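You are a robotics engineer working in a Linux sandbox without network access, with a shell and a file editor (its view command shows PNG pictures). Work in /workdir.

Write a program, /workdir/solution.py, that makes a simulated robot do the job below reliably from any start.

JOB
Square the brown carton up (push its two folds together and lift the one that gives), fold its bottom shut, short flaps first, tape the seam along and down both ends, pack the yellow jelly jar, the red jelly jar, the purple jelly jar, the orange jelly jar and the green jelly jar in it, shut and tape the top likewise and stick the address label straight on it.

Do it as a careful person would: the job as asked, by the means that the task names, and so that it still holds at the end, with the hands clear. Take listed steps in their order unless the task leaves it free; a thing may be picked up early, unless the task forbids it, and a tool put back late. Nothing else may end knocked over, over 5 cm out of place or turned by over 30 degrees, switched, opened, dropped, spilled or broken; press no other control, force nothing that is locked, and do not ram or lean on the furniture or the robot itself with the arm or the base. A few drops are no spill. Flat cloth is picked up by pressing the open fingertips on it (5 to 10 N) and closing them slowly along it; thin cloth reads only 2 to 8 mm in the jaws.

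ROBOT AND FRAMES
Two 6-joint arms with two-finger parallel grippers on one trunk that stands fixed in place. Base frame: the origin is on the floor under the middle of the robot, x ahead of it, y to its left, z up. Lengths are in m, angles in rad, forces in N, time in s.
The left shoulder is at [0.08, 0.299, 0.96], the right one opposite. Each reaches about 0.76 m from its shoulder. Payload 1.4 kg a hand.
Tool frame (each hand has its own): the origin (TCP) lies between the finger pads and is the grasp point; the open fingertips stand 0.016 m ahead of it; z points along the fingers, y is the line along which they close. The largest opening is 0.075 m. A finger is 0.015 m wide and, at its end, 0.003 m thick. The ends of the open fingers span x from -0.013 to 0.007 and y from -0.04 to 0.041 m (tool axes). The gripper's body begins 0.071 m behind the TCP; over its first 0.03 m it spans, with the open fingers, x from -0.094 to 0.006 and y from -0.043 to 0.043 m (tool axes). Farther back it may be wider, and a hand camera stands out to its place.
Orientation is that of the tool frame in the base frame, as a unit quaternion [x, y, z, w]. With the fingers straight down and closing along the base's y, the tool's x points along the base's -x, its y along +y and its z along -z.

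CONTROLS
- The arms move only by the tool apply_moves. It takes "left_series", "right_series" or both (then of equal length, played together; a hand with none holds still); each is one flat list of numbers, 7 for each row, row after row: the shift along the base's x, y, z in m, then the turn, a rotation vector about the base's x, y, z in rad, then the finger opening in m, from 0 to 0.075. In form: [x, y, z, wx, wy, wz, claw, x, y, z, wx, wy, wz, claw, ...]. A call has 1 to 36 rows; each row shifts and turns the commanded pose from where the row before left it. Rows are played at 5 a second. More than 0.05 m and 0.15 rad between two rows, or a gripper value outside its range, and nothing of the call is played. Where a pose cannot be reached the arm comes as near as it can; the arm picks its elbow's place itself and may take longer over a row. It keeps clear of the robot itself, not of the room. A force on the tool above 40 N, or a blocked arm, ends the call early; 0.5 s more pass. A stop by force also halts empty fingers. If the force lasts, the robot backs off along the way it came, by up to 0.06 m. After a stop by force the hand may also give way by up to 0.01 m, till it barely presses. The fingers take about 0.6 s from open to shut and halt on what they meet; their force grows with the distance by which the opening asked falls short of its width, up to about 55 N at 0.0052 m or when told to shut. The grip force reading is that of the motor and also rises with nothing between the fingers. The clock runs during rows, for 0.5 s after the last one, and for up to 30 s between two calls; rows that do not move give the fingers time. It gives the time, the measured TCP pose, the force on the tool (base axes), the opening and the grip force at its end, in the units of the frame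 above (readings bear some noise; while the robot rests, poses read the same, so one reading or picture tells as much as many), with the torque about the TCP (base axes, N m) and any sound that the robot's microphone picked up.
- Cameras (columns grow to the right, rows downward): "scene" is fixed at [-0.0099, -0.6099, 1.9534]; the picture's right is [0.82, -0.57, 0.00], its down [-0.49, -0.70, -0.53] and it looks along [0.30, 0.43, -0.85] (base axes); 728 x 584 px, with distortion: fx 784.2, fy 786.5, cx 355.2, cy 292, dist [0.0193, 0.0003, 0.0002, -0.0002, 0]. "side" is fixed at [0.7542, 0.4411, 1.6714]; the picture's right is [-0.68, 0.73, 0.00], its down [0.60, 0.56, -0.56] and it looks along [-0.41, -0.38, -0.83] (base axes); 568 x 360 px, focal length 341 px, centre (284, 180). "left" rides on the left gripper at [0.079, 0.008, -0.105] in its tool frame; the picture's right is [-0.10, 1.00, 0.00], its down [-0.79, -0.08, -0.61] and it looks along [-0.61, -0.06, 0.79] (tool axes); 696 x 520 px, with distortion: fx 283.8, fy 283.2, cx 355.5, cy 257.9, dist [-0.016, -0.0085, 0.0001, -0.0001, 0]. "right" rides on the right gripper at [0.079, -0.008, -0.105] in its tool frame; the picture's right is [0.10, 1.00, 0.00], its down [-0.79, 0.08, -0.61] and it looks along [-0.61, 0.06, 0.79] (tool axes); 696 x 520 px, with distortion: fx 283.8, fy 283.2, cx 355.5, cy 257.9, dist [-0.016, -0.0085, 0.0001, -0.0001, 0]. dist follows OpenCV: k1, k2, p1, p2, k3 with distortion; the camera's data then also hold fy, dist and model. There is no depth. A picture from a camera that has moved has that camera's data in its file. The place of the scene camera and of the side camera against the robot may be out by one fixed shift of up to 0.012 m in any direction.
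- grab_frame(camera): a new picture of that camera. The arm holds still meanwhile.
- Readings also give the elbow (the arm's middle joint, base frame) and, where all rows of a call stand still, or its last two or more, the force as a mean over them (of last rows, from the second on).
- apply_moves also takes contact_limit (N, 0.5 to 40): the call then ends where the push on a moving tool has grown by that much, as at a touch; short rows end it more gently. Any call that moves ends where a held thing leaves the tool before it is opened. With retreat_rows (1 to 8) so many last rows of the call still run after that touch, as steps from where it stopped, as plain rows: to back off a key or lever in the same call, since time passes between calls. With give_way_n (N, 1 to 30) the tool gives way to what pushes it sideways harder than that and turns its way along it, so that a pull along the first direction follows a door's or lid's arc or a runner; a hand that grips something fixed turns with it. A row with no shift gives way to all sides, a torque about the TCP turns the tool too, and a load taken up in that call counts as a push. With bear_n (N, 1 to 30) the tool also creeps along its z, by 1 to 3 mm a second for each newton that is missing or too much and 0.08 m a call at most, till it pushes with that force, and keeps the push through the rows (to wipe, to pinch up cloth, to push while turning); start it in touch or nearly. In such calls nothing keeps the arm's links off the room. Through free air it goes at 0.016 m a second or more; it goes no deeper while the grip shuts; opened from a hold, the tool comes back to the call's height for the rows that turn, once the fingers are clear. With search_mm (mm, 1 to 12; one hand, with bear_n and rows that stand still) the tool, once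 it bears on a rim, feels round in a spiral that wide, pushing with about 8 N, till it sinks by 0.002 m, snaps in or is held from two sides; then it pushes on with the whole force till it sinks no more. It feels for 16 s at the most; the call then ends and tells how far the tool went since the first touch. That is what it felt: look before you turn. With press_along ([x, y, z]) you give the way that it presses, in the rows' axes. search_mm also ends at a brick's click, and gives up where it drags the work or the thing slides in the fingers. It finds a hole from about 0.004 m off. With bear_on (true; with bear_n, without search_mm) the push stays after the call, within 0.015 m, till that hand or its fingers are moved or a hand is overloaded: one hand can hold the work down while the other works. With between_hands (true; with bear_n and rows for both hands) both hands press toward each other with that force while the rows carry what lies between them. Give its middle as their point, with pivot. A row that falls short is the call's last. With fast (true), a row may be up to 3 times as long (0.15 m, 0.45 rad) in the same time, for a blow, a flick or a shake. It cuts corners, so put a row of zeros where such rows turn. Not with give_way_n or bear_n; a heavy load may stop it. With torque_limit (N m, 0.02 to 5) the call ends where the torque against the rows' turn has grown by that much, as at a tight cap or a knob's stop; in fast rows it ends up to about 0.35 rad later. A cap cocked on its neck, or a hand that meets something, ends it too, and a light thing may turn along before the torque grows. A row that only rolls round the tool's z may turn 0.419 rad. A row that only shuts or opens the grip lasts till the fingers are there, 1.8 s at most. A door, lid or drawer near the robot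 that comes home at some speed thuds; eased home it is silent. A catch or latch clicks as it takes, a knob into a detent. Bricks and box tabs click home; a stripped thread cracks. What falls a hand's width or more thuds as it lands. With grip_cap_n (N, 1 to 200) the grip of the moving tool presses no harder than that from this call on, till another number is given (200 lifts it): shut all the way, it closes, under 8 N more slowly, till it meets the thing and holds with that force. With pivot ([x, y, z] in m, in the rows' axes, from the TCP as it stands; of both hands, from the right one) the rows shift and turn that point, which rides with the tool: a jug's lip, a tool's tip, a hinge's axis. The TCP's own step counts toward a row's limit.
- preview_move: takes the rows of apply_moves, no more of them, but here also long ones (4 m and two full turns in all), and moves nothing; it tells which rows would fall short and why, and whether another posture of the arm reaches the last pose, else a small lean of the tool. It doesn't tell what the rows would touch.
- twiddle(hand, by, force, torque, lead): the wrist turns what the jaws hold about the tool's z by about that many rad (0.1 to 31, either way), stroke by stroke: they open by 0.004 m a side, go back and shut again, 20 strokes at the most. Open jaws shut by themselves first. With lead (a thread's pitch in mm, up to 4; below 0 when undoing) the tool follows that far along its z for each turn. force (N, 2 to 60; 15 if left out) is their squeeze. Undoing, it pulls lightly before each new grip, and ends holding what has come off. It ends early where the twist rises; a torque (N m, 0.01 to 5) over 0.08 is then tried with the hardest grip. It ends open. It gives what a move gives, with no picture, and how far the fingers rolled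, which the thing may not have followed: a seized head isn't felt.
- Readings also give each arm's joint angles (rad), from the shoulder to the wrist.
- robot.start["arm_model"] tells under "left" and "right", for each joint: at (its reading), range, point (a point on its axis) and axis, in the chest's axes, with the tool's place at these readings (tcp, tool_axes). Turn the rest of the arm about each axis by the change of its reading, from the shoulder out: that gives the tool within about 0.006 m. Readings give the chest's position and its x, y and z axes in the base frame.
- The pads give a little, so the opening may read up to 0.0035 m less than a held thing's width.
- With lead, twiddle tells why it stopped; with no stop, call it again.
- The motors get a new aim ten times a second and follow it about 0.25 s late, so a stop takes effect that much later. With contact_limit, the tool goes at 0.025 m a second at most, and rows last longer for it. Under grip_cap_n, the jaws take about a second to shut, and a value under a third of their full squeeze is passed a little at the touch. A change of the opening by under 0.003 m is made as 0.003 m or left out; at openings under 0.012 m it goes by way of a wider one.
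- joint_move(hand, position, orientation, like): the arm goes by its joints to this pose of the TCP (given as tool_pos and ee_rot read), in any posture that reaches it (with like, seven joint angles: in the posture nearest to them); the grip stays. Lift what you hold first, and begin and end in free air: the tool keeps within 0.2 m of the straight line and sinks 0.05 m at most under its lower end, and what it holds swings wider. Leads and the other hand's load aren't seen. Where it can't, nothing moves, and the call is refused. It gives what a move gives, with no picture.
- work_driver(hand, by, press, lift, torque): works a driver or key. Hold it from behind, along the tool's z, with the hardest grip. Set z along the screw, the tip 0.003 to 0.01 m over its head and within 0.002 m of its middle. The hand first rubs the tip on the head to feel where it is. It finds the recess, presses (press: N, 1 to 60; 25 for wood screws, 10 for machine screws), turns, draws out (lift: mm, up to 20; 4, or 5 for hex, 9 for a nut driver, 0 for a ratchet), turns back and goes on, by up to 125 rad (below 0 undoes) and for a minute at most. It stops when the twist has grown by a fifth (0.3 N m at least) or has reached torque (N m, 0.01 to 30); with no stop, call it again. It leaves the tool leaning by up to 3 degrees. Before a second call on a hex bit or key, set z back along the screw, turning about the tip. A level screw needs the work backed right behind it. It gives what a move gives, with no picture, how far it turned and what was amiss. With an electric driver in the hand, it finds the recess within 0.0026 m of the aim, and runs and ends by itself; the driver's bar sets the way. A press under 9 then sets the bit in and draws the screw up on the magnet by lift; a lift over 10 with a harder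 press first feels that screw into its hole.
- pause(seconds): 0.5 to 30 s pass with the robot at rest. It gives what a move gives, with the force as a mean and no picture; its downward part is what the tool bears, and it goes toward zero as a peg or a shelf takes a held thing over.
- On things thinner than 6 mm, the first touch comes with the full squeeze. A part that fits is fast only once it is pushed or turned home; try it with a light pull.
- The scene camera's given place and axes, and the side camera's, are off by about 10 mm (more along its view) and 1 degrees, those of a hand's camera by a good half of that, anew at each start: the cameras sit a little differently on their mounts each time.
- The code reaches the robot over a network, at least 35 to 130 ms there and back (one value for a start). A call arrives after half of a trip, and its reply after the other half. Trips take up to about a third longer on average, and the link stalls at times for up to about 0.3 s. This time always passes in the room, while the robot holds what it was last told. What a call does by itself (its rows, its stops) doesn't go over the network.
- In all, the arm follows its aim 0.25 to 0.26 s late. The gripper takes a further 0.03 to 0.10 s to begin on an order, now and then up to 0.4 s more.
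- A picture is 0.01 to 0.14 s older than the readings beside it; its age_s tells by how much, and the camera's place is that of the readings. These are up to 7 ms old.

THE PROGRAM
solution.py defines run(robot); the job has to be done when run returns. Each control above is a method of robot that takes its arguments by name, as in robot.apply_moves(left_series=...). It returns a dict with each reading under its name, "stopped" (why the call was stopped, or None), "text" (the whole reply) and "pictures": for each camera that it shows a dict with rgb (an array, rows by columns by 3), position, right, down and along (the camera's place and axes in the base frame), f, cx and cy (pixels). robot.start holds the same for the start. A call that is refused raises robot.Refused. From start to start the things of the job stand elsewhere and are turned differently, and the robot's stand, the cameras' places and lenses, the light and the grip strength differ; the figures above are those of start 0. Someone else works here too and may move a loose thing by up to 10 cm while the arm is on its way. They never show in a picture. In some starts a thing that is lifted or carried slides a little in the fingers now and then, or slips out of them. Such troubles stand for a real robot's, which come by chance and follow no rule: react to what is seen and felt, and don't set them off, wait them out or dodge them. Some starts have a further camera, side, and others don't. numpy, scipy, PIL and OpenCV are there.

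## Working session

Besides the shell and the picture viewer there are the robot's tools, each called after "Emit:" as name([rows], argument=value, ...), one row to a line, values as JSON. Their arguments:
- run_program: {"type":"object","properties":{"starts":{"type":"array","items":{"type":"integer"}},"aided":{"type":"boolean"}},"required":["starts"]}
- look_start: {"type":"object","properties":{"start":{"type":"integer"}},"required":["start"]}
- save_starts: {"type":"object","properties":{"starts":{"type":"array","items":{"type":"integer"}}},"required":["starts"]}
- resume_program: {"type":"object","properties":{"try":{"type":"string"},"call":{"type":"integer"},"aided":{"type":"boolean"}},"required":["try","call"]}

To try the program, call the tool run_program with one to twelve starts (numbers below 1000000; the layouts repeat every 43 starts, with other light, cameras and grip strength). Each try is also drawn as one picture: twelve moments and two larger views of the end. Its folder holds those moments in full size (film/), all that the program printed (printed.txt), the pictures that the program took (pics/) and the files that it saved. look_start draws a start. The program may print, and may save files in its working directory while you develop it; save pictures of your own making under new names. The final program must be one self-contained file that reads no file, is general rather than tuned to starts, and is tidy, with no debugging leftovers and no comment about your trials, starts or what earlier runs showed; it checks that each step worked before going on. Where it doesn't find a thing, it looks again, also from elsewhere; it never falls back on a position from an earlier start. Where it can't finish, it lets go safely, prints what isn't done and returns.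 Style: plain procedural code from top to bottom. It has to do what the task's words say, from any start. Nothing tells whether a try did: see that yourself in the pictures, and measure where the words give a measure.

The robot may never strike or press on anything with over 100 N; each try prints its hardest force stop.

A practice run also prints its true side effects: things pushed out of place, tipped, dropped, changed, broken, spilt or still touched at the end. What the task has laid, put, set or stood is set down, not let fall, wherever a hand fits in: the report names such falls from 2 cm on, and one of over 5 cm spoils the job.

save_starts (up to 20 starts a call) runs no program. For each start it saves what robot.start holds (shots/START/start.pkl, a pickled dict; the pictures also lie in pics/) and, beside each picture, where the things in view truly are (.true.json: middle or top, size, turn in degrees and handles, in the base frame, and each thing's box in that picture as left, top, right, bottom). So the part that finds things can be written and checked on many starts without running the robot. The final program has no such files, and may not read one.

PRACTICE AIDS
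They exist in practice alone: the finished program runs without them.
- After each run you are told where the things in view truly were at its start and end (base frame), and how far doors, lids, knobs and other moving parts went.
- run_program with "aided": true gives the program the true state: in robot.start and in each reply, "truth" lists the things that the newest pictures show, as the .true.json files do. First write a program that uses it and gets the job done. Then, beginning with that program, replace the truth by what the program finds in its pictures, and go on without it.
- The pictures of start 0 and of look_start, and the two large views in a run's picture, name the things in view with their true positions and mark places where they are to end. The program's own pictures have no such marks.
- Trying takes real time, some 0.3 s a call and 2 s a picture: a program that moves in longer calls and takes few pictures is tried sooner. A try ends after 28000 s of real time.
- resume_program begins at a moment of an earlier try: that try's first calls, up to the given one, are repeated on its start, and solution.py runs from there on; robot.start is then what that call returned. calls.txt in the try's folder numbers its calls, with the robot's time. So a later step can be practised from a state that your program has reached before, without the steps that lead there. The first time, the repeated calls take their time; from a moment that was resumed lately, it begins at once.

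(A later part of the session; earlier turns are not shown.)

```bash
cd /workdir && cat solution.py; cat dev/lib.py; cat dev/dry.py; cat /tmp/pre.py
```

```text
import sys; sys.path.insert(0,'/workdir/dev')
from lib import *
@main
def run(robot):
    init(robot)
    for _ in range(3):
        slide_carton()
        open_carton()
        if S.box.skew>25: break
    stand_up((0.425,0.02),-128)
    close_flaps()
# dev harness: production parts + logging, resume, cached calibration
import inspect,glob,os,json,pickle,sys,hashlib,time
for _f in sorted(glob.glob('/workdir/src/*.py')): exec(compile(open(_f).read(),_f,'exec'))
from PIL import Image
np.set_printoptions(precision=3,suppress=True,linewidth=200)
L,R_=LEFT,RIGHT
class D: n=0; hist={}; tag=''; quiet=False
def log(*a):
    with open('log.txt','a') as f: print(*a,file=f)
def truth(name): return [t for t in S.reply.get('truth',[]) if t['name']==name]
def t2m(p): return S.t2m[0]@vec(*p)+S.t2m[1]
def tsum():
    o={''.join(w[0] for w in t['name'].split()[2:4]):t['now'] for t in S.reply.get('truth',[]) if 'now' in t}
    return ' '.join(f'{k}{v:.0f}' for k,v in sorted(o.items()) if k not in('bw','lw') and (abs(v)>2 or k=='rw'))
def terr(b):
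    t=truth('brown carton')
    if not t or not hasattr(S,'t2m') or 'centre' not in t[0]: return ''
    c=t2m(t[0]['centre']); e=min((b.boxes[k][0]-c for k in(6,9)),key=np.linalg.norm)
    return f"err{(e@b.axes*1000).round().astype(int)} y{(b.yaw-t[0]['yaw']-np.degrees(rotvec(S.t2m[0])[2])+90)%180-90:.1f} t{t[0]['tilt']}".replace('[ ','[')
def snap():
    D.hist[D.n]=pickle.dumps({k:v for k,v in vars(S).items() if k not in('robot','reply','views')})
    with open('hist.pkl','ab') as f: pickle.dump((D.n,D.hist[D.n]),f)
_call,_play,_look,_anchor=call,play,look,anchor
def call(name,**a):
    snap(); r=_call(name,**a); D.n+=1
    if name=='grab_frame':
        p=r['pictures'][a['camera']]; os.makedirs('my',exist_ok=True); Image.fromarray(p['rgb']).save(f"my/{D.n:03d}_{a['camera']}.png")
    return r
def show(hs,tag=''):
    r=S.reply; out=f"#{D.n} [{r['time_s']:.0f}] {tag} "
    for h in hs:
        p,R=where(h); c,Rc=S.aim[h][:2]
        out+=f"{h[0].upper()}{p} e{((p-c)*1000).round().astype(int)} r{np.degrees(np.linalg.norm(rotvec(R@Rc.T))):.0f} F{np.round(force(h)).astype(int)} o{opening(h)*1000:.0f} g{r[h+'_gripper_force']:.0f} "
    if r['stopped']: out+=' STOP '+str(r['stopped'])[:80]
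    for k in r:
        if 'reach' in k or 'sound' in k or 'hear' in k: out+=f' {k[:24]}:{str(r[k])[:90]}'
    log(' '.join(out.split()).replace('[ ','['))
def play(rows,**kw):
    for h,v in rows.items():
        m=min(v,key=lambda w:reserve(h,*w[:2]))
        if reserve(h,*m[:2])<0: log('  !reserve',h,round(reserve(h,*m[:2]),2),motor_angles(h,*m[:2])[0].round(2))
        if reserve(h,*m[:2])<-0.08: raise Trouble('reach')
    r=_play(rows,**kw)
    pickle.dump((D.n,S.command,{k:v for k,v in S.reply.items() if k!='pictures'}),open('replies.pkl','ab'))
    if not D.quiet or r or any('reach' in k for k in S.reply): show(rows,[f.function for f in inspect.stack(0)[1:] if f.function not in('move','move_both','go','shift')][0][:10])
    return r
def note(*a): log(f'{D.n}:',' '.join(' '.join(str(x.round(1) if isinstance(x,np.ndarray) and abs(x).max()>1 else x) for x in a).split()).replace('np.float64',''))
def look(hand,picture=None):
    v=_look(hand,picture)
    v['file']=os.path.abspath(f'my/{D.n:03d}_{hand}')
    if picture is None: pickle.dump({k:x for k,x in v.items() if k not in('rgb','smooth','free')},open(f"my/{D.n:03d}_{hand}.pkl",'wb'))
    return v
grab=look
def revive(V):
    S.held=getattr(S,'held',{h:balls() for h in HANDS})
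    for i,v in enumerate(V):
        v['smooth']=cv2.GaussianBlur(v['rgb'].astype(np.float32),(0,0),0.7); v.setdefault('claw',0.075)
        if 'other arm' in v: v['arms']=v['other arm']
        if 'arms' not in v:
            o=V[i^1] if len(V)==20 else None; v['arms']=arm_balls(o['hand'],o['joints']+S.errors[o['hand']][:6],0.075) if o else balls()
        v['free']=free_pixels(v)
    return V
def lean(V): return [{k:x for k,x in v.items() if k not in('smooth','free')} for v in V]
_follow=follow_carton
def follow_carton(views,box,*spread):
    t0=time.time(); b,sc=_follow(views,box,*spread)
    pickle.dump(([v['file'] for v in views],box,spread,b,S.reply.get('truth',[]),getattr(S,'t2m',None)),open(f'my/{D.n:03d}_track.pkl','wb'))
    note(f'see {sc:.2f} ({b.middle[0]:.3f},{b.middle[1]:.3f}) t{(b.table-S.table)*1000:.0f} y{b.yaw:.0f} s{b.skew:.0f}',b.flaps.round().astype(int),'|',terr(b),tsum())
    return b,sc
_calibrate=calibrate
def calibrate():
    f=S.cache
    if os.path.exists(f):
        e,S.doubt,S.points,V=pickle.load(open(f,'rb')); S.errors.update(e); S.aim={h:(*where(h),WIDE,NO_PUSH) for h in HANDS}; return revive(V)
    V=_calibrate(); pickle.dump((S.errors,S.doubt,S.points,lean(V)),open(f,'wb')); return V
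def init(robot,src=None,n=None):
    begin(robot); D.n=0; D.hist={}; D.quiet=True
    if src:
        src=glob.glob(f'/workdir/runs/{src}*')[0]; f=open(src+'/hist.pkl','rb')
        try:
            while 1: k,v=pickle.load(f); D.hist[k]=v
        except EOFError: pass
        with open('hist.pkl','wb') as g:
            for k in D.hist:
                if k<n: pickle.dump((k,D.hist[k]),g)
        vars(S).update(pickle.loads(D.hist[n])); D.n=n; return
    key=hashlib.md5(repr([robot.start['left_tool_pos'],robot.start['right_tool_pos'],robot.start['pictures']['left']['f']]).encode()).hexdigest()[:8]
    os.makedirs('/workdir/cache',exist_ok=True); S.cache=f'/workdir/cache/{key}.pkl'; log(os.getcwd(),key); f=S.cache+'2'
    if os.path.exists(f):
        vars(S).update(pickle.load(open(f,'rb'))); S.aim={h:(*where(h),WIDE,NO_PUSH) for h in HANDS}; rest(*HANDS)
    else:
        T0=robot.start.get('truth',[]); n0=note; globals()['note']=lambda *a:None; survey(); globals()['note']=n0
        P=np.array([t['centre'] for t in T0 if t['name'] in('jelly jar','address label') and 'centre' in t])
        if len(P)>2:
            M=np.array([t.p+EZ*0.032*(n!=LABEL) for n,t in S.things.items() if n!=GUN]); Q=M[cdist(P,M).argmin(1)]
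            a,b=P-P.mean(0),Q-Q.mean(0); A=rot_z(np.arctan2(np.cross(a,b)[:,2].sum(),(a*b)[:,:2].sum())); S.t2m=(A,Q.mean(0)-A@P.mean(0))
        pickle.dump({k:getattr(S,k) for k in('errors','box','things','table','t2m') if hasattr(S,k)},open(f,'wb'))
def tip(p,R,off=(0,0,0.016)): return np.array(p)-R@np.array(off)
T=0.7345
def main(f):
    def run(robot):
        try: f(robot)
        except BaseException:
            import traceback; e=sys.exc_info(); log('FAIL',repr(e[1])[:300],' < '.join(f'{f.name}:{f.lineno}' for f in traceback.extract_tb(e[2])[::-1]))
        finally: snap(); log('end',D.n,round(S.reply['time_s']))
    return run
def why(hand,ws,boxes=(),others=balls()):
    "per waypoint: reserve(joint) and least gaps in mm (ball index)"
    o=[]
    for w in ws:
        q,st=motor_angles(hand,*w[:2]); m=np.minimum(q-JOINT_LOW,JOINT_HIGH-q); g=pose_balls(hand,w); s=f'r{reserve(hand,*w[:2]):.2f}j{m.argmin() if m.min()<8*st else "S"}'
        for n,a in (('T',([slab(S.table)],balls())),('R',(ROBOT_BOXES,balls())),('B',(boxes,balls())),('O',([],others))):
            d=gaps(g,*a)
            if d.min()<0.02: k=(d/np.minimum(0.4*g[:,3],0.01)).argmin(); s+=f' {n}{d[k]*1000:.0f}#{k}'
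        o.append(s)
    return ' | '.join(o)
"dry run of solution.py on a kinematic stand-in: catches reach problems and typos"
import sys,os,pickle,glob,shutil,re
os.makedirs('/tmp/dry/my',exist_ok=True); os.chdir('/tmp/dry'); [os.remove(f) for f in glob.glob('*.*')]
sys.path.insert(0,'/workdir/dev'); import lib; from lib import *
class Fake:
    class Refused(Exception): pass
    def __init__(s,n):
        s.start=pickle.load(open(f'/workdir/shots/{n}/start.pkl','rb')); s.r=dict(s.start); s.t=0; s.pics=s.start['pictures']; s.r.pop('pictures'); s.r['truth']=[]; s.r['stopped']=None; s.r['heard']='rip snap'
    def sync(s):
        for h in HANDS:
            p,R=S.command[h]; q=inverse(h,p,R)[0]
            if S.aim[h][3].any() or S.load[h][0]: q=q-torques(h,q,S.aim[h][3])/STIFFNESS
            k=SIDE[h]; p,R=forward(h,q)
            s.r[h+'_joint angles']=[-k*q[0],q[1],0,q[2],q[3],k*q[4]+np.pi/2,-k*q[5]]; s.r[h+'_tool_pos']=p.tolist(); s.r[h+'_ee_rot']=Rotation.from_matrix(R).as_quat().tolist(); s.r[h+'_opening']=S.aim[h][2]; S.joints[h]=q
        S.reply=s.r
    def apply_moves(s,**k): s.r['time_s']+=0.5+max(len(v) for n,v in k.items() if 'series' in n)/35; return s.r
    def joint_move(s,**k): return s.r
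    def pause(s,**k): return s.r
    def grab_frame(s,camera): return {**s.r,'pictures':{camera:s.pics[camera]}}
F=Fake(os.environ.get("START",17)); _p=lib._play; W={}
def _play(rows,**k):
    fn=[f.function for f in inspect.stack(0)[2:] if f.function not in('move','move_both','go','shift','settle','play')][0]
    for h,v in rows.items():
        for i in list(range(0,len(v),3))+[len(v)-1]:
            o=rows[OTHER[h]][i] if OTHER[h] in rows else S.aim[OTHER[h]]; g=pose_balls(h,v[i])
            m=W.setdefault((fn,h[0]),[9]*4)
            for j,x in enumerate((reserve(h,*v[i][:2]),gaps(g,ROBOT_BOXES).min(),gaps(g,[],pose_balls(OTHER[h],o)).min(),gaps(g,thing_boxes()).min())): m[j]=min(m[j],x)
    r=_p(rows,**k); F.sync(); return r
lib._play=_play; _i=lib.init
def init(*a,**k): _i(*a,**k); F.sync()
lib.init=init
lib._call=lambda name,**a: F.r if name=='grab_frame' else getattr(F,name)(**a)
lib.call=lib._call; lib.snap=lambda:None
lib.follow_carton=lambda v,b,*a:(b,0.7+b.skew*1e-3); _pin=lib.pin_lip; lib.pin_lip=lambda *a:_pin(*a) or True
lib.see_carton=lambda *a,**k:None; lib.holds=lambda *a:True; lib.see_thing=lambda *a,**k:0.0
def report(): return ' '.join(f"{f}.{h}[{'r%.2f '%m[0]*int(m[0]<0.15)}{'R%.0f '%(m[1]*1e3)*int(m[1]<0)}{'O%.0f '%(m[2]*1e3)*int(m[2]<0)}{'B%.0f'%(m[3]*1e3)*int(m[3]<0.003)}]" for (f,h),m in W.items() if m[0]<0.15 or min(m[1:3])<0 or m[3]<0.003)
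if __name__=='__main__':
    g={}; exec(open(sys.argv[1] if len(sys.argv)>1 else '/workdir/solution.py').read(),g); g['run'](F)
    t=open('log.txt').read() if os.path.exists('log.txt') else ''
    print(t if os.environ.get('V') else '\n'.join([l for l in t.split('\n') if '!' in l or 'FAIL' in l or l[:3]=='end'][-6:])); print(report())
import sys; sys.path.insert(0,'/workdir/dev')
from layouts import *
s=17; use(s); b,gun,l,J=layout(s); S.table=TAB; S.errors[SCENE]=np.zeros(6)
pickle.dump(dict(errors=S.errors,box=b,table=TAB,things={GUN:thing(GUN,*gun),LABEL:thing(LABEL,vec(*l['centre'][:2],TAB+0.075),rot_z(rad((l['yaw']+180)%180-90)))}),open(surveys()[s]+'2','wb')); print(surveys()[s])
```

```bash
cd /workdir && wc -l src/*.py && cat src/a_base.py src/b_motion.py
```

```text
  241 src/a_base.py
  229 src/b_motion.py
  100 src/c_room.py
   33 src/d_carton.py
  174 src/e_see.py
  183 src/f_find.py
   48 src/g_plan.py
   64 src/h_look.py
  163 src/i_open.py
  144 src/j_close.py
 1379 total
from types import SimpleNamespace

import cv2
import numpy as np
from scipy import ndimage
from scipy.linalg import block_diag
from scipy.optimize import least_squares
from scipy.sparse import coo_matrix
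from scipy.sparse.csgraph import connected_components
from scipy.spatial.distance import cdist
from scipy.spatial.transform import Rotation

LEFT, RIGHT, SCENE = "left", "right", "scene"
HANDS = (LEFT, RIGHT)
SIDE, OTHER = {LEFT: 1.0, RIGHT: -1.0}, {LEFT: RIGHT, RIGHT: LEFT}
EX, EY, EZ = np.eye(3)
rad = np.radians


# ---------------------------------------------------------------- small geometry

def vec(*values):
    return np.array(values, float)


def unit(v):
    return np.asarray(v, float) / np.linalg.norm(v)


def turn(rotvec):
    return Rotation.from_rotvec(rotvec).as_matrix()


def rotvec(R):
    return Rotation.from_matrix(R).as_rotvec()


def rot_x(a):
    c, s = np.cos(a), np.sin(a)
    return np.array([[1, 0, 0], [0, c, -s], [0, s, c]])


def rot_y(a):
    c, s = np.cos(a), np.sin(a)
    return np.array([[c, 0, s], [0, 1, 0], [-s, 0, c]])


def rot_z(a):
    c, s = np.cos(a), np.sin(a)
    return np.array([[c, -s, 0], [s, c, 0], [0, 0, 1]])


def tool_axes(z, x):
    """Tool orientation with the fingers along z and the camera's side toward x."""
    z = unit(z)
    x = unit(np.asarray(x, float) - z * np.dot(x, z))
    return np.column_stack([x, np.cross(z, x), z])


def pointing(yaw=0.0, tilt=0.0, roll=0.0):
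    """Fingers down, tilted outward along the heading yaw, then rolled (degrees)."""
    return rot_z(rad(yaw)) @ rot_y(-rad(tilt)) @ np.diag([-1.0, 1.0, -1.0]) @ rot_z(-rad(roll))


# ---------------------------------------------------------------- arm kinematics
# Joints: base yaw, shoulder, elbow, wrist pitch, wrist yaw, roll.

ARM_BASE = {LEFT: vec(0.06, 0.3, 0.96), RIGHT: vec(0.06, -0.3, 0.96)}
SHOULDER, UPPER_ARM, FOREARM, WRIST = 0.02, 0.264, vec(0.245, 0, 0.06), 0.074
WRIST_TO_TCP = vec(0.044, 0, 0.1663)
TOOL_AT_ZERO = rot_y(np.pi / 2)
JOINT_LOW = vec(-2.5, -1.536, 0.035, -1.536, -1.536, -2.059)
JOINT_HIGH = vec(2.5, 2.059, 3.054, 1.536, 1.536, 2.059)
BACKLASH = rad([0.135, 0, 0, 0, 0.03, 0.035])
STIFFNESS = vec(80, 80, 80, 10, 10, 10)
FLEX = rad([0.03, 0.03, 0.025, 0.25, 0.65, 0.3])
WIDE, TIP, NO_PUSH, NO_LOAD = 0.075, vec(0, 0, 0.016), np.zeros(6), (0.0, np.zeros(3))


def links(hand, q):
    """Shoulder, elbow and wrist with the axes of the links that follow them, then the tool's pose."""
    A = rot_z(q[0])
    shoulder, upper = ARM_BASE[hand] + A[:, 0] * SHOULDER, A @ rot_y(q[1])
    elbow, fore = shoulder + upper[:, 2] * UPPER_ARM, upper @ rot_y(q[2] - np.pi / 2)
    wrist, last = elbow + fore @ FOREARM, fore @ rot_y(q[3])
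    R = last @ rot_z(q[4]) @ rot_x(q[5]) @ TOOL_AT_ZERO
    return (shoulder, upper), (elbow, fore), (wrist, last), (wrist + last[:, 0] * WRIST + R @ WRIST_TO_TCP, R)


def forward(hand, q):
    return links(hand, q)[3]


def inverse(hand, p, R):
    """Joint angles for a pose, and by how much the arm could still stretch."""
    w = p - R @ WRIST_TO_TCP - ARM_BASE[hand]
    yaw = np.arctan2(w[1], w[0])
    M = rot_z(-yaw) @ R @ TOOL_AT_ZERO.T
    side = np.arcsin(np.clip(M[1, 0], -1, 1))
    pitch = (np.arctan2(-M[2, 0], M[0, 0]) + np.pi / 2) % (2 * np.pi) - np.pi / 2
    N = (rot_y(pitch) @ rot_z(side)).T @ M
    out = np.hypot(w[0], w[1]) - WRIST * np.cos(pitch) - SHOULDER
    up = w[2] + WRIST * np.sin(pitch)
    a, b, d = UPPER_ARM, np.linalg.norm(FOREARM), np.hypot(out, up)
    shoulder = np.pi / 2 - np.arctan2(up, out) - np.arccos(np.clip((a * a + d * d - b * b) / (2 * a * d), -1, 1))
    elbow = np.arccos(np.clip((d * d - a * a - b * b) / (2 * a * b), -1, 1)) + np.arctan2(FOREARM[2], FOREARM[0])
    q = vec(yaw, shoulder, elbow, pitch - shoulder - elbow + np.pi / 2, side, np.arctan2(N[2, 1], N[1, 1]))
    return q, a + b - d


def joint_readings(hand, reply):
    j, s = reply[hand + "_joint angles"], SIDE[hand]
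    return vec(-s * j[0], j[1], j[3], j[4], s * (j[5] - np.pi / 2), -s * j[6])


def sag(q):
    """How far the links hang behind their motors under the arm's own weight."""
    forearm = q[1] + q[2] - np.pi / 2
    pitch = forearm + q[3]
    on_yaw = -0.48 * np.sin(pitch) * np.sin(q[4])
    on_pitch = np.cos(pitch) * (1.14 + 0.48 * np.cos(q[4]))
    on_elbow = on_pitch + 20.3 * (rot_y(forearm) @ FOREARM)[0]
    on_shoulder = on_elbow + 8.5 * np.sin(q[1])
    return rad([0, 0.3 + 0.03 * on_shoulder, 0.15 + 0.025 * on_elbow, 0.25 * on_pitch + 0.15 * np.tanh(on_pitch / 0.03),
                0.65 * on_yaw + 0.06 * np.tanh(on_yaw / 0.03), 0])


# ---------------------------------------------------------------- cameras

def lens(picture):
    K = np.array([[picture["f"], 0, picture["cx"]], [0, picture.get("fy", picture["f"]), picture["cy"]], [0, 0, 1]])
    return K, np.array(picture.get("dist", np.zeros(5)), float)


def camera_axes(picture):
    return Rotation.from_matrix(np.column_stack([picture["right"], picture["down"], picture["along"]])).as_matrix()


def normalised(picture, pixels):
    K, dist = lens(picture)
    xy = cv2.undistortPoints(np.asarray(pixels, float).reshape(-1, 1, 2), K, dist).reshape(-1, 2)
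    return np.column_stack([xy, np.ones(len(xy))])


def features(picture):
    grey = cv2.createCLAHE(2.0, (6, 6)).apply(cv2.cvtColor(picture["rgb"], cv2.COLOR_RGB2GRAY))
    mask = np.full(grey.shape, 255, np.uint8)
    fingers = np.array([[-105, -55], [-55, -55], [-60, 100], [50, 100], [45, -55], [95, -55],
                        [235, 110], [205, 400], [-235, 400], [-255, 110]])
    cv2.fillPoly(mask, [(fingers * picture["f"] / 284 + [picture["cx"], picture["cy"]]).astype(np.int32)], 0)
    points, descriptors = cv2.SIFT_create(1800, contrastThreshold=0.02).detectAndCompute(grey, mask)
    if len(points) < 10:
        return np.zeros((0, 3)), np.zeros((0, 128), np.float32)
    return normalised(picture, [k.pt for k in points]), np.sqrt(descriptors / descriptors.sum(1, keepdims=True))


def matches(a, b):
    """Index pairs of the features that two pictures share and that fit one rigid motion."""
    if min(len(a[0]), len(b[0])) < 10:
        return []
    likeness = a[1] @ b[1].T
    rows, best = np.arange(len(likeness)), likeness.argmax(1)
    mutual = likeness.argmax(0)[best] == rows
    first = likeness[rows, best].copy()
    likeness[rows, best] = 0
    keep = np.flatnonzero(mutual & (1 - first < 0.6 * (1 - likeness.max(1))))
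    if len(keep) < 15:
        return []
    _, fits = cv2.findEssentialMat(a[0][keep, :2], b[0][best[keep], :2], np.eye(3), cv2.RANSAC, 0.999, 0.003, 400)
    if fits is None or fits.sum() < 12:
        return []
    return [(k, best[k]) for k in keep[fits[:, 0] > 0]]


def tracks(views):
    """For each feature seen in several views: its ray in each view, and which views show it."""
    found = [features(v) for v in views]
    first = np.cumsum([0] + [len(f[0]) for f in found])
    links = np.array([(first[i] + a, first[j] + b) for i in range(len(views)) for j in range(i)
                      for a, b in matches(found[i], found[j])], int).reshape(-1, 2)
    count, track = connected_components(coo_matrix((np.ones(len(links)), links.T), (first[-1], first[-1])), False)
    view = np.repeat(np.arange(len(views)), np.diff(first))
    rays, seen = np.ones((count, len(views), 3)), np.zeros((count, len(views)), int)
    rays[track, view] = np.vstack([f[0] for f in found])
    np.add.at(seen, (track, view), 1)
    keep = (seen.max(1) == 1) & (seen.sum(1) >= 2)
    return rays[keep], seen[keep] > 0


def hand_camera_pose(view, errors):
    """True place and axes of a hand's camera, given that arm's twelve errors."""
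    q = view["joints"]
    p, R = forward(view["hand"], q + sag(q) + view["slack"] + errors[:6])
    return p + R @ (view["mount"][0] + errors[6:9]), R @ turn(errors[9:12]) @ view["mount"][1]


def solve_errors(views):
    """Bundle adjustment: the joint offsets and camera mounts under which all shared features line up."""
    n = len(views)
    rays, seen = tracks(views)
    spread = np.r_[np.tile(np.r_[rad([2, 0.2, 0.2, 4, 4, 3]), [0.004] * 3, rad([0.5] * 3)], 2),
                   np.tile([0.0003] * 3 + [0.001] * 3, n)]

    def poses(x):
        out = [hand_camera_pose(v, x[:12] if v["hand"] == LEFT else x[12:24]) for v in views]
        own = x[24:].reshape(n, 6)
        return np.array([c for c, _ in out]) + own[:, :3], turn(own[:, 3:]) @ np.array([A for _, A in out])

    x = np.zeros(len(spread))
    for step, scale in enumerate(np.repeat([20, 8, 3, 1.5, 1.0, 0.7, 0.7], 4)):
        place, axes = poses(x)
        if step <= 16 and step % 4 == 0:
            d = np.einsum("nij,pnj->pni", axes, rays / np.linalg.norm(rays, axis=2, keepdims=True))
            across = (np.eye(3) - d[..., None] * d[..., None, :]) * seen[..., None, None]
            points = np.linalg.solve(across.sum(1) + 1e-9 * np.eye(3), (across @ place[..., None]).sum(1))[..., 0]
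        offset = points[:, None] - place
        local = np.einsum("nji,pnj->pni", axes, offset)
        depth = np.maximum(local[..., 2:], 0.05)
        miss = 284 * (local[..., :2] / depth - rays[..., :2])
        size = np.linalg.norm(miss, axis=2)
        ahead = ~(seen & (local[..., 2] < 0.08)).any(1, keepdims=True)
        w = seen * ahead / np.hypot(scale, size)
        by_point = 284 * (w[..., None] / depth)[..., None] * (
            axes.transpose(0, 2, 1)[:, :2] - (local[..., :2] / depth)[..., None] * axes[:, None, :, 2])
        by_pose = np.concatenate([-by_point, np.cross(by_point, offset[:, :, None])], 3)
        miss *= w[..., None]
        slack = np.linalg.inv(np.einsum("pnki,pnkj->pij", by_point, by_point) + 0.25 * np.eye(3))
        shared = np.einsum("pnki,pnkj->pnij", by_pose, by_point).reshape(len(rays), 6 * n, 3)
        pull = np.einsum("pnki,pnk->pi", by_point, miss)
        H = block_diag(*np.einsum("pnki,pnkj->nij", by_pose, by_pose)) - np.tensordot(shared @ slack, shared, ([0, 2], [0, 2]))
        g = np.einsum("pnki,pnk->ni", by_pose, miss).ravel() - np.einsum("pai,pi->a", shared @ slack, pull)
        chain = np.eye(6 * n, len(x), 24)
        for k in range(24):
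            p, A = poses(x + 1e-5 * (np.arange(len(x)) == k))
            chain[:, k] = np.column_stack([p - place, rotvec(A @ axes.transpose(0, 2, 1))]).ravel() / 1e-5
        H = chain.T @ H @ chain + np.diag(spread ** -2)
        dx = -np.linalg.solve(H, chain.T @ g + x / spread ** 2)
        x += dx
        points -= np.einsum("pij,pj->pi", slack, pull + np.einsum("pai,a->pi", shared, chain @ dx))
    fits = seen & ahead & (size < 1.0)
    return {LEFT: x[:12], RIGHT: x[12:24]}, np.linalg.inv(H)[:24, :24], points[fits.sum(1) >= 3]


# ---------------------------------------------------------------- moving the arms
# Poses are given as they truly are; the arm's errors are taken out on the way to the robot.

S = SimpleNamespace()


class Trouble(Exception):
    """A step did not work."""


def begin(robot):
    S.robot, S.reply, S.box, S.things = robot, robot.start, None, {}
    S.errors = {LEFT: np.zeros(12), RIGHT: np.zeros(12), SCENE: np.zeros(6)}
    S.joints = {h: joint_readings(h, S.reply) for h in HANDS}
    S.slack = {h: np.zeros(6) for h in HANDS}
    S.trim = {h: np.zeros(6) for h in HANDS}
    S.load = {h: NO_LOAD for h in HANDS}
    S.held = {h: balls() for h in HANDS}
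    S.aim = {h: (None, None, WIDE, NO_PUSH) for h in HANDS}
    S.command = {h: read_pose(h) for h in HANDS}
    S.aim = {h: (*where(h), min(opening(h), WIDE), NO_PUSH) for h in HANDS}


def call(name, **arguments):
    reply = getattr(S.robot, name)(**arguments)
    S.reply = {**S.reply, **reply} if name == "grab_frame" else reply
    for h in HANDS:
        q = joint_readings(h, S.reply)
        S.slack[h] = np.clip(S.slack[h] - (q - S.joints[h]), -BACKLASH, BACKLASH)
        S.joints[h] = q
    return reply


def read_pose(hand):
    return np.array(S.reply[hand + "_tool_pos"]), Rotation.from_quat(S.reply[hand + "_ee_rot"]).as_matrix()


def where(hand):
    q = S.joints[hand]
    return forward(hand, q + sag(q) + S.slack[hand] + S.errors[hand][:6] - FLEX * torques(hand, q, S.aim[hand][3]))


def opening(hand):
    return S.reply[hand + "_opening"]


def force(hand):
    return np.array(S.reply.get(hand + "_mean force", S.reply[hand + "_ft_force"]))


def motor_angles(hand, p, R):
    q, stretch = inverse(hand, p, R)
    return q - sag(q) - S.errors[hand][:6], stretch


def reserve(hand, p, R):
    """Least distance of any joint from its limit at this pose; below zero it is out of reach."""
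    q, stretch = motor_angles(hand, p, R)
    return min((q - JOINT_LOW).min(), (JOINT_HIGH - q).min(), 8 * stretch)


def jacobian(hand, q):
    """Motion of the fingertips and turn of the hand per joint."""
    p, R = forward(hand, q)
    moved = [forward(hand, q + 1e-5 * d) for d in np.eye(6)]
    return np.column_stack([np.r_[p1 - p + (R1 - R) @ TIP, rotvec(R1 @ R.T)] for p1, R1 in moved]) / 1e-5


def torques(hand, q, push):
    """What the joints exert to push with the fingertips and to bear the hand's load."""
    weight, middle = S.load[hand]
    lever = forward(hand, q)[1] @ (middle - TIP)
    return jacobian(hand, q).T @ (push + weight * np.r_[EZ, np.cross(lever, EZ)])


def command_for(hand, p, R, push):
    """The pose to command so that the soft arm rests at p, R while it exerts push."""
    q = motor_angles(hand, p, R)[0]
    if push.any() or S.load[hand][0]:
        q = q + torques(hand, q, push) * (1 / STIFFNESS + FLEX)
    return forward(hand, np.clip(q + S.trim[hand], JOINT_LOW, JOINT_HIGH))


def pose(hand, p=None, R=None, claw=None, push=None):
    """A waypoint; what is left out stays as the hand is aimed now."""
    if push is not None and len(push) == 3:
        push = np.r_[push, 0, 0, 0]
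    return tuple(old if new is None else new for old, new in zip(S.aim[hand], (p, R, claw, push)))


def blend(a, b, share):
    return a[0] + share * (b[0] - a[0]), turn(share * rotvec(b[1] @ a[1].T)) @ a[1]


def between(a, b, share):
    return *blend(a, b, share), b[2], a[3] + share * (b[3] - a[3])


def rows_along(paths, speed):
    """Rows for hands that pass their waypoints together, at speed m/s."""
    rows, last = {h: [] for h in paths}, {h: S.aim[h] for h in paths}
    for k in range(max(map(len, paths.values()))):
        goal = {h: path[min(k, len(path) - 1)] for h, path in paths.items()}
        count = max(max(np.linalg.norm(goal[h][0] - last[h][0]) / (speed / 5), np.linalg.norm(goal[h][3] - last[h][3]) / 3,
                        np.linalg.norm(rotvec(goal[h][1] @ last[h][1].T)) / min(0.13, 0.05 + speed / 2)) for h in paths)
        count = max(1, int(np.ceil(count - 1e-6)))
        for h in paths:
            rows[h] += [between(last[h], goal[h], (i + 1) / count) for i in range(count)]
        last = goal
    return rows


def swing(hand, goal, start=None):
    """Waypoints that take the arm to a pose by turning each joint evenly."""
    q0, q1 = (inverse(hand, *w[:2])[0] for w in (start or S.aim[hand], goal))
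    return [(*forward(hand, q), *goal[2:]) for q in np.linspace(q0, q1, 1 + max(1, int(abs(q1 - q0).max() / 0.25)))[1:]]


def play(rows, **options):
    """Plays the rows and tells why they were stopped, or None."""
    for first in range(0, len(next(iter(rows.values()))), 36):
        series, commands = {}, {}
        for h in rows:
            commands[h], numbers = [S.command[h]], []
            for p, R, claw, push in rows[h][first:first + 36]:
                (p0, R0), (p1, R1) = commands[h][-1], command_for(h, p, R, push)
                share = 1 / max(1, np.linalg.norm(p1 - p0) / 0.049, np.linalg.norm(rotvec(R1 @ R0.T)) / 0.148)
                shift, spin = share * (p1 - p0), share * rotvec(R1 @ R0.T)
                commands[h].append((p0 + shift, turn(spin) @ R0))
                numbers += [*shift, *spin, np.clip(claw, 0, WIDE)]
            series[h + "_series"] = [float(v) for v in numbers]
        stopped = call("apply_moves", **series, **options)["stopped"]
        for h in rows:
            aims = [S.aim[h]] + rows[h][first:first + 36]
            S.command[h], S.aim[h] = commands[h][-1], aims[-1]
            if stopped:
                places = np.array([c[0] for c in commands[h]])
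                along = np.linspace(0, len(places) - 1.001, 20 * len(places))
                fine = np.column_stack([np.interp(along, np.arange(len(places)), column) for column in places.T])
                k, share = divmod(along[np.linalg.norm(fine - read_pose(h)[0], axis=1).argmin()], 1)
                S.command[h] = blend(commands[h][int(k)], commands[h][int(k) + 1], share)
                S.aim[h] = between(aims[int(k)], aims[int(k) + 1], share)
        if stopped:
            return stopped
    return None


def move_both(paths, speed=0.2, **options):
    return play(rows_along(paths, speed), **options)


def move(hand, *path, speed=0.2, **options):
    return move_both({hand: path}, speed, **options)


def go(hand, p=None, R=None, claw=None, push=None, speed=0.2, **options):
    return move(hand, pose(hand, p, R, claw, push), speed=speed, **options)


def shift(hand, by, **options):
    return go(hand, S.aim[hand][0] + by, **options)


def settle(*hands, within=0.0015):
    """Nudges the motors until friction no longer keeps the hands off their aims."""
    for _ in range(4):
        off = [h for h in hands if np.linalg.norm(where(h)[0] - S.aim[h][0]) > within]
        if not off:
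            return
        for h in off:
            miss = inverse(h, *S.aim[h][:2])[0] - inverse(h, *where(h))[0]
            S.trim[h] = np.clip(S.trim[h] + 0.8 * miss, -0.08, 0.08)
        move_both({h: [S.aim[h]] * 2 for h in off})


def anchor(hand):
    """In free air: makes the robot's commanded pose known again."""
    S.trim[hand] = np.zeros(6)
    S.command[hand] = p, R = command_for(hand, *S.aim[hand][:2], S.aim[hand][3])
    call("joint_move", hand=hand, position=p.tolist(), orientation=Rotation.from_matrix(R).as_quat().tolist())


def look(camera, picture=None):
    """A picture with what is needed to place it."""
    view = dict(picture or call("grab_frame", camera=camera)["pictures"][camera], hand=camera)
    view["smooth"] = cv2.GaussianBlur(view["rgb"].astype(np.float32), (0, 0), 0.7)
    view["arms"] = np.vstack([pose_balls(h, (*where(h), opening(h))) for h in HANDS if h != camera])
    if camera in HANDS:
        q = S.joints[camera]
        p, R = forward(camera, q)
        view.update(joints=q, slack=S.slack[camera] - FLEX * torques(camera, q, S.aim[camera][3]), claw=opening(camera),
                    mount=(R.T @ (view["position"] - p), R.T @ camera_axes(view)))
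    return place_view(view)


def place_view(view):
    errors = S.errors[view["hand"]]
    if view["hand"] in HANDS:
        view["place"], view["axes"] = hand_camera_pose(view, errors)
    else:
        view["place"], view["axes"] = view["position"] + errors[:3], turn(errors[3:]) @ camera_axes(view)
    view["free"] = free_pixels(view)
    return view


# x, y, z of the left hand, its tilt outward, its lean and its roll; the right hand mirrors them.
SURVEY = [(0.29, 0.42, 1.00, -8, 0, -35), (0.29, 0.44, 0.95, 25, -15, 10), (0.43, 0.34, 1.04, 30, -15, -50),
          (0.35, 0.24, 0.95, 35, -35, -90), (0.39, 0.15, 0.97, 10, -30, -70), (0.47, 0.20, 1.02, 27, -5, 80),
          (0.37, 0.27, 0.93, 25, -10, 70), (0.24, 0.23, 0.95, 50, 25, 80), (0.30, 0.22, 1.02, 5, 10, 0)]


def survey_pose(hand, x, y, z, tilt, lean, roll):
    s = SIDE[hand]
    R = rot_z(np.arctan2(s * (y - 0.3), x - 0.06)) @ rot_y(-rad(tilt)) @ rot_x(rad(s * lean)) @ pointing() @ rot_z(rad(s * roll))
    return vec(x, s * y, z), R, WIDE, NO_PUSH


def calibrate():
    """Looks over the table from many sides and learns the arms' errors from the pictures."""
    views = [look(h, S.robot.start["pictures"][h]) for h in HANDS]
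    for entry in SURVEY:
        move_both({h: [survey_pose(h, *entry)] * 2 for h in HANDS})
        views += [look(h) for h in HANDS]
    errors, S.doubt, S.points = solve_errors(views)
    S.errors.update(errors)
    S.aim = {h: (*where(h), WIDE, NO_PUSH) for h in HANDS}
    return [place_view(v) for v in views]
```

```bash
cd /workdir && cat src/c_room.py src/d_carton.py src/e_see.py
```

```text
# ---------------------------------------------------------------- keeping clear
# The arms are balls (x, y, z, radius); everything else is boxes (middle, axes, half sizes).

def balls(*rows):
    return np.array(rows, float).reshape(-1, 4)


UPPER_BALLS = balls(*[(0, 0, z, 0.045) for z in (0.09, 0.15, 0.21, 0.264)])
FORE_BALLS = balls(*[(x, 0, 0.06, 0.036) for x in (0.03, 0.08, 0.13, 0.18)])
WRIST_BALLS = balls((0, 0.015, 0, 0.04), (0, -0.015, 0, 0.04), (0.03, 0, 0.06, 0.03), (WRIST, 0, 0.07, 0.04))
PALM_BALLS = balls(*[(x, y, -0.058, 0.02) for x in (-0.01, -0.044, -0.078) for y in (-0.028, 0.028)],
                   *[(-0.044, 0, z, 0.036) for z in (-0.09, -0.125, -0.16, -0.185)],
                   (0.015, 0, -0.112, 0.012), (0.045, 0, -0.112, 0.012), (0.085, 0.01, -0.112, 0.024), (0.085, -0.01, -0.112, 0.024))
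FINGER_BALLS = balls((0, 0.002, 0.011, 0.006), *[(x, 0.006, -0.004, 0.008) for x in (0.001, -0.014, -0.029)],
                     *[(x, 0.01, -0.022, 0.012) for x in (-0.003, -0.027, -0.05)],
                     *[(x, 0.015, -0.039, 0.016) for x in (-0.007, -0.04, -0.074)])
ROBOT_BOXES = [(vec(0, 0, 0.76), np.eye(3), vec(0.15, 0.41, 0.1)), (vec(-0.02, 0, 1.1), np.eye(3), vec(0.1, 0.12, 0.3))]


def placed(group, p, R):
    return np.column_stack([group[:, :3] @ R.T + p, group[:, 3]])


def arm_balls(hand, q, claw):
    finger = FINGER_BALLS + (0, claw / 2, 0, 0)
    tool = np.vstack([PALM_BALLS, finger, finger * (1, -1, 1, 1), S.held[hand]])
    return np.vstack([placed(g, *frame) for g, frame in zip((UPPER_BALLS, FORE_BALLS, WRIST_BALLS, tool), links(hand, q))])


def pose_balls(hand, waypoint):
    return arm_balls(hand, inverse(hand, *waypoint[:2])[0], waypoint[2])


def gaps(group, boxes, others=balls()):
    """For each ball, its distance from the nearest box or other ball."""
    gap = np.full(group.shape[:-1], 1.0)
    for middle, axes, half in boxes:
        out = abs((group[..., :3] - middle) @ axes) - half
        gap = np.minimum(gap, np.linalg.norm(np.maximum(out, 0), axis=-1) + np.minimum(out.max(-1), 0))
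    if len(others):
        apart = cdist(group[..., :3].reshape(-1, 3), others[:, :3]) - others[:, 3]
        gap = np.minimum(gap, apart.min(1).reshape(gap.shape))
    return gap - group[..., 3]


def slab(top, beyond=-1.0):
    return vec(beyond + 1, 0, top - 0.5), np.eye(3), vec(1, 2, 0.5)


def other_arm(hand):
    return pose_balls(OTHER[hand], S.aim[OTHER[hand]])


def route(hand, goal):
    """Joint angles of a short way to the goal on which every part of the arm keeps or gains room."""
    claw = max(goal[2], S.aim[hand][2])
    ends = np.array([inverse(hand, *w[:2])[0] for w in (S.aim[hand], goal)])
    groups = [([slab(S.table + CLUTTER, 0.26), slab(S.table + 0.3, BACK)], balls()), (ROBOT_BOXES, balls()),
              (carton_boxes(), balls()), ([], other_arm(hand))]
    at_ends = np.array([arm_balls(hand, q, claw) for q in ends])
    room_at_ends = [gaps(at_ends, *g) for g in groups]

    def cost(vias):
        corners = np.vstack([ends[0], vias, ends[1]])
        steps = abs(np.diff(corners, axis=0)).max(1)
        way = np.vstack([np.linspace(a, b, 2 + int(d / 0.09))[1:] for a, b, d in zip(corners, corners[1:], steps)])
        swept = np.array([arm_balls(hand, q, claw) for q in way])
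        away = np.linalg.norm(swept[:, None, :, :3] - at_ends[:, :, :3], axis=3)
        outward = np.einsum("nbi,in->nb", swept[:, 12:, :2] - ARM_BASE[hand][:2], [np.cos(way[:, 0]), np.sin(way[:, 0])])
        lack = max(0, (0.06 + swept[:, 12:, 3] - outward).max())
        for group, room in zip(groups, room_at_ends):
            need = np.minimum(0.03, (room - 0.006 + 0.15 * away).min(1))
            lack += max(0, (need - gaps(swept, *group)).max())
        return lack, steps.sum()

    low, high = JOINT_LOW + 0.15 + S.errors[hand][:6], JOINT_HIGH - 0.15 + S.errors[hand][:6]
    best = np.linspace(*ends, 4)[1:3]
    lack, length = cost(best)
    chance = np.random.default_rng(0)
    for attempt in range(600):
        if lack < 0.001 and (attempt == 0 or attempt > 40):
            break
        change = chance.normal(0, chance.choice([0.04, 0.12, 0.35]), (2, 6)) * chance.integers(0, 2, (2, 6))
        trial = np.clip(best + (change[0] if attempt % 3 == 0 else change), low, high)
        result = cost(trial)
        if 100 * result[0] + result[1] < 100 * lack + length:
            best, (lack, length) = trial, result
    if lack > 0.012:
        raise Trouble(f"no free way for the {hand} arm")
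    return np.vstack([ends[0], best, ends[1]])


def travel(hand, goal, speed=0.25):
    """Takes the hand through free air to a pose."""
    corners = route(hand, goal)
    way = np.vstack([np.linspace(a, b, 2 + int(abs(b - a).max() / 0.12))[1:] for a, b in zip(corners, corners[1:])])
    S.trim[hand] = np.zeros(6)
    return move(hand, *[(*forward(hand, q), goal[2], NO_PUSH) for q in way], speed=speed)


# ---------------------------------------------------------------- the carton's shape
# Its frame: u along the seam, w across it, z out of the opening that is worked on, origin in that opening's middle.
# Flaps, in this order: at -u, +u (the short ones), -w, +w (the long ones); they stand at 0 and lie shut at 90 degrees.

HALF_LENGTH, HALF_WIDTH, WALL, FLAP, CARD = 0.11, 0.075, 0.101, 0.076, 0.0035
CLUTTER, BACK = 0.075, 0.7
LYING, STANDING = rot_x(np.pi / 2), np.eye(3)


def carton(x, y, table, yaw, skew, flaps, stance, under):
    """The carton at rest on the table, with its walls and flaps as boxes."""
    across = vec(np.cos(rad(skew)), np.sin(rad(skew)), 0)
    aslant = vec(across[1], -across[0], 0)
    parts = []
    for k, (to, along, half, out) in enumerate([(-HALF_LENGTH * EX, across, HALF_WIDTH, -aslant), (HALF_LENGTH * EX, across, HALF_WIDTH, aslant),
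                                                (-HALF_WIDTH * across, EX, HALF_LENGTH, -EY), (HALF_WIDTH * across, EX, HALF_LENGTH, EY)]):
        sunk = CARD * (k < 2)
        parts.append((to + out * CARD / 2 - EZ * WALL / 2, (along, EZ, out), (half, WALL / 2 - sunk)))
        for up, a, hinge in ((EZ, rad(flaps[k]), 0), (-EZ, rad(under), WALL)):
            lies, face = up * np.cos(a) - out * np.sin(a), out * np.cos(a) + up * np.sin(a)
            parts.append((to - EZ * hinge - up * sunk + face * CARD / 2 + lies * FLAP / 2, (along, lies, face), (half - 0.003, FLAP / 2)))
    axes = rot_z(rad(yaw)) @ stance
    height = CARD + (HALF_WIDTH * across[1] if stance[2, 2] < 0.5 else WALL + (FLAP - CARD) * (under < 45))
    middle = vec(x, y, table + height)
    boxes = [(middle + axes @ m, axes @ np.array(A).T, vec(*half, CARD / 2)) for m, A, half in parts]
    return SimpleNamespace(middle=middle, axes=axes, table=table, yaw=yaw, skew=skew, flaps=np.array(flaps, float),
                           stance=stance, under=under, boxes=boxes)


def carton_boxes():
    return S.box.boxes if S.box else []


# ---------------------------------------------------------------- seeing

def project(view, points):
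    """Pixels of points, and which of them the picture shows beside the arms."""
    local = (points - view["place"]) @ view["axes"]
    xy = local[..., :2] / np.maximum(local[..., 2:], 0.02)
    K, dist = lens(view)
    r2 = np.minimum((xy * xy).sum(-1, keepdims=True), 3)
    pixels = xy * (1 + dist[0] * r2 + dist[1] * r2 * r2) * (K[0, 0], K[1, 1]) + K[:2, 2]
    index = np.clip(pixels + 0.5, 0, np.array(view["free"].shape[::-1]) - 1).astype(int)
    return pixels, view["free"][index[..., 1], index[..., 0]] & (local[..., 2] > 0.03)


def free_pixels(view):
    """Where neither the arms nor the picture's border are in the way."""
    free = np.zeros(view["rgb"].shape[:2], np.uint8)
    free[4:-4, 4:-4] = 1
    around = np.vstack([np.eye(3), -np.eye(3), CORNERS / np.sqrt(3)])
    outlines = [project(dict(view, free=free), ball[:3] + around * (ball[3] * 1.1 + 0.002))[0] for ball in view["arms"]
                if (ball[:3] - view["place"]) @ view["axes"][:, 2] > ball[3] + 0.02]
    if view["hand"] in HANDS:
        errors = S.errors[view["hand"]]
        tool = dict(view, place=view["mount"][0] + errors[6:9], axes=turn(errors[9:]) @ view["mount"][1], free=free)
        inner, outer = view["claw"] / 2 - 0.003, view["claw"] / 2 + 0.004
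        finger = np.array([(0.009, inner, 0.017), (0.009, outer + 0.002, 0.017), (-0.012, inner, 0.017), (-0.09, inner, -0.04),
                           (-0.09, outer + 0.03, -0.04), (0.01, outer + 0.032, -0.038), (0.01, inner, -0.05), (0.01, outer + 0.03, -0.055)])
        palm = np.array([(x, y, z) for x in (-0.094, 0.01) for y in (-0.055, 0.055) for z in (-0.04, -0.085)])
        outlines += [project(tool, part)[0] for part in (finger, finger * (1, -1, 1), palm)]
    for outline in outlines:
        cv2.fillConvexPoly(free, cv2.convexHull(outline.astype(np.int32)), 0)
    return free > 0


def sample(image, pixels):
    flat = pixels.reshape(-1, pixels.shape[-2], 2).astype(np.float32)
    return cv2.remap(image, flat, None, cv2.INTER_LINEAR).reshape(pixels.shape[:-1] + image.shape[2:])


def grid(low, high, z, step):
    x, y = np.meshgrid(np.arange(low[0], high[0], step), np.arange(low[1], high[1], step), indexing="ij")
    return np.stack([x, y, np.full_like(x, z)], -1)


def consensus(views, points, images):
    """For each point the median of the images over the views that show it; zero where none does."""
    layers, count = [], 0
    for view, image in zip(views, images):
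        pixels, shown = project(view, points)
        layers.append(np.where(shown[..., None], sample(np.atleast_3d(image), pixels).reshape(*shown.shape, -1), np.inf).astype(np.float32))
        count = count + shown[None, ..., None]
    layers = np.sort(layers, axis=0)
    middle = np.take_along_axis(layers, np.maximum(count - 1, 0) // 2, 0) + np.take_along_axis(layers, count // 2, 0)
    return np.where(count > 0, middle / 2, 0)[0]


# An outline is a set of points on edges, the edges' directions, and boxes that can hide them.

CORNERS = np.array([(a, b, c) for a in (-1, 1) for b in (-1, 1) for c in (-1, 1)], float)
ALONG_EDGE = np.array([-0.75, -0.45, -0.15, 0.15, 0.45, 0.75])
EDGE_POINTS = np.array([np.roll([t, a, b], k) for k in range(3) for a in (-1, 1) for b in (-1, 1) for t in ALONG_EDGE])
EDGE_WAYS = np.repeat(np.eye(3), 4 * len(ALONG_EDGE), axis=0)


def box_edges(boxes, sides=2):
    count = 4 * len(ALONG_EDGE) * sides
    return (np.vstack([m + (EDGE_POINTS[:count] * half) @ A.T for m, A, half in boxes]),
            np.vstack([EDGE_WAYS[:count] @ A.T for _, A, _ in boxes]))


def circle(middle, radius, count=24):
    a = np.linspace(0, 2 * np.pi, count, endpoint=False)
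    return middle + radius * np.column_stack([np.cos(a), np.sin(a), 0 * a]), np.column_stack([-np.sin(a), np.cos(a), 0 * a])


def drum(middle, radius, half_height):
    """Boxes that fill an upright cylinder."""
    return [(middle, rot_z(a), vec(0.92 * radius, 0.38 * radius, half_height)) for a in np.arange(4) * np.pi / 4]


def outline_at(p, R, edges, boxes):
    return np.vstack([e[0] for e in edges]) @ R.T + p, np.vstack([e[1] for e in edges]) @ R.T, boxes_at(p, R, boxes)


def boxes_at(p, R, boxes):
    return [(p + R @ middle, R @ axes, half) for middle, axes, half in boxes]


def hidden(points, eye, boxes):
    out = np.zeros(len(points), bool)
    for middle, axes, half in boxes:
        start, way = (points - middle) @ axes, (eye - points) @ axes + 1e-9
        a, b = (0.0003 - half - start) / way, (half - 0.0003 - start) / way
        out |= np.maximum(np.minimum(a, b).max(1), 0) < np.minimum(np.maximum(a, b).min(1), 1)
    return out


def across_edges(view, outline, reach):
    """The outline's visible points: which they are, their pixels, the normals there, and how much edge lies along these."""
    points, ways, boxes = outline
    pixels, shown = project(view, points)
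    along = project(view, points + 0.001 * ways)[0] - pixels
    length = np.linalg.norm(along, axis=1, keepdims=True)
    keep = np.flatnonzero(shown & (length[:, 0] > 0.15) & ~hidden(points, view["place"], boxes))
    along = along[keep] / length[keep]
    normal = along[:, ::-1] * (1, -1)
    if not len(keep):
        return keep, pixels[keep], normal, np.zeros((0, 2 * reach + 1))
    line = pixels[keep, None] + np.arange(-reach - 1, reach + 2)[:, None] * normal[:, None]
    colours = np.array([sample(view["smooth"], line + t * along[:, None]) for t in (-4, -2, 0, 2, 4)])
    steps = colours[:, :, 2:] - colours[:, :, :-2]
    strength = np.maximum(np.linalg.norm(steps.mean(0), axis=2) - np.linalg.norm(steps.std(0), axis=2), 0)
    index = np.clip(line[:, 1:-1], 0, np.array(view["free"].shape[::-1]) - 1).astype(int)
    return keep, pixels[keep], normal, strength * view["free"][index[..., 1], index[..., 0]]


def support(views, outline, tolerance=1.5):
    """Which points lie on an edge in the pictures (0 to 1), summed over the views, and in how many they are visible."""
    found, visible = np.zeros((2, len(outline[0])))
    reach = int(2 * tolerance) + 1
    for view in views:
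        keep, _, _, strength = across_edges(view, outline, reach + 1)
        found[keep] += (edge_peaks(strength) * np.exp(-0.5 * (np.arange(-reach, reach + 1) / tolerance) ** 2)).max(1, initial=0)
        visible[keep] += 1
    return found, visible


def edge_peaks(strength):
    inner = strength[:, 1:-1]
    return inner ** 2 / (inner ** 2 + 36) * (inner >= np.maximum(strength[:, :-2], strength[:, 2:]))


def agreement(views, outline, tolerance=1.5):
    found, visible = support(views, outline, tolerance)
    return found.sum() / (visible.sum() + 5)


def fit_edges(views, shape, x, spread, scales=(4, 3, 3, 2, 1.5, 1.2)):
    """Tunes the numbers x, each about as far as its spread, till shape(x) lies on the pictures' edges."""
    x0, spread = np.array(x, float), np.array(spread, float)
    z = np.zeros(len(x0))
    for scale in scales:
        outline = shape(x0 + z * spread)
        moved = np.array([shape(x0 + (z + 0.01 * d) * spread)[0] for d in np.eye(len(z))])
        reach = int(2.5 * scale) + 1
        offsets, slopes, peaks = np.arange(-reach, reach + 1), [], []
        for view in views:
            keep, pixels, normal, strength = across_edges(view, outline, reach + 1)
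            slopes.append(np.einsum("kni,ni->nk", project(view, moved[:, keep])[0] - pixels, normal) / 0.01)
            peaks.append(edge_peaks(strength))
        slopes, peaks, change = np.vstack(slopes), np.vstack(peaks), np.zeros(len(z))
        for _ in range(4):
            weight = peaks * np.exp(-0.5 * ((offsets - (slopes @ change)[:, None]) / scale) ** 2)
            weight /= (weight.sum(1, keepdims=True) + 0.25) * (scale + 2) ** 2
            change = np.linalg.solve(slopes.T @ (slopes * weight.sum(1, keepdims=True)) + np.eye(len(z)), slopes.T @ (weight @ offsets) - z)
        z += change
    return x0 + z * spread, agreement(views, shape(x0 + z * spread))


def best_matches(layers, points, pattern, yaws, count):
    """Slides and turns a pattern (for each top-down layer, rows of x, y and weight); gives x, y, yaw and score of its best places."""
    step = points[1, 0, 0] - points[0, 0, 0]
    size = int(max(np.hypot(*rows[:, :2].T).max() for rows in pattern) / step) + 2
    best, best_yaw = np.full((2, *points.shape[:2]), -1.0)
    for yaw in yaws:
        score = 0
        for layer, rows in zip(layers, pattern):
            kernel = np.zeros((2 * size + 1, 2 * size + 1), np.float32)
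            np.add.at(kernel, tuple(np.round(rows[:, :2] @ rot_z(rad(yaw))[:2, :2].T / step).astype(int).T + size), rows[:, 2])
            score = score + cv2.filter2D(layer.astype(np.float32), -1, kernel, borderType=cv2.BORDER_CONSTANT)
        best_yaw[score > best], best = yaw, np.maximum(best, score)
    peaks = np.dstack([points[..., :2], best_yaw, best])[best == ndimage.maximum_filter(best, 7)]
    return peaks[np.argsort(-peaks[:, 3])[:count]]
```

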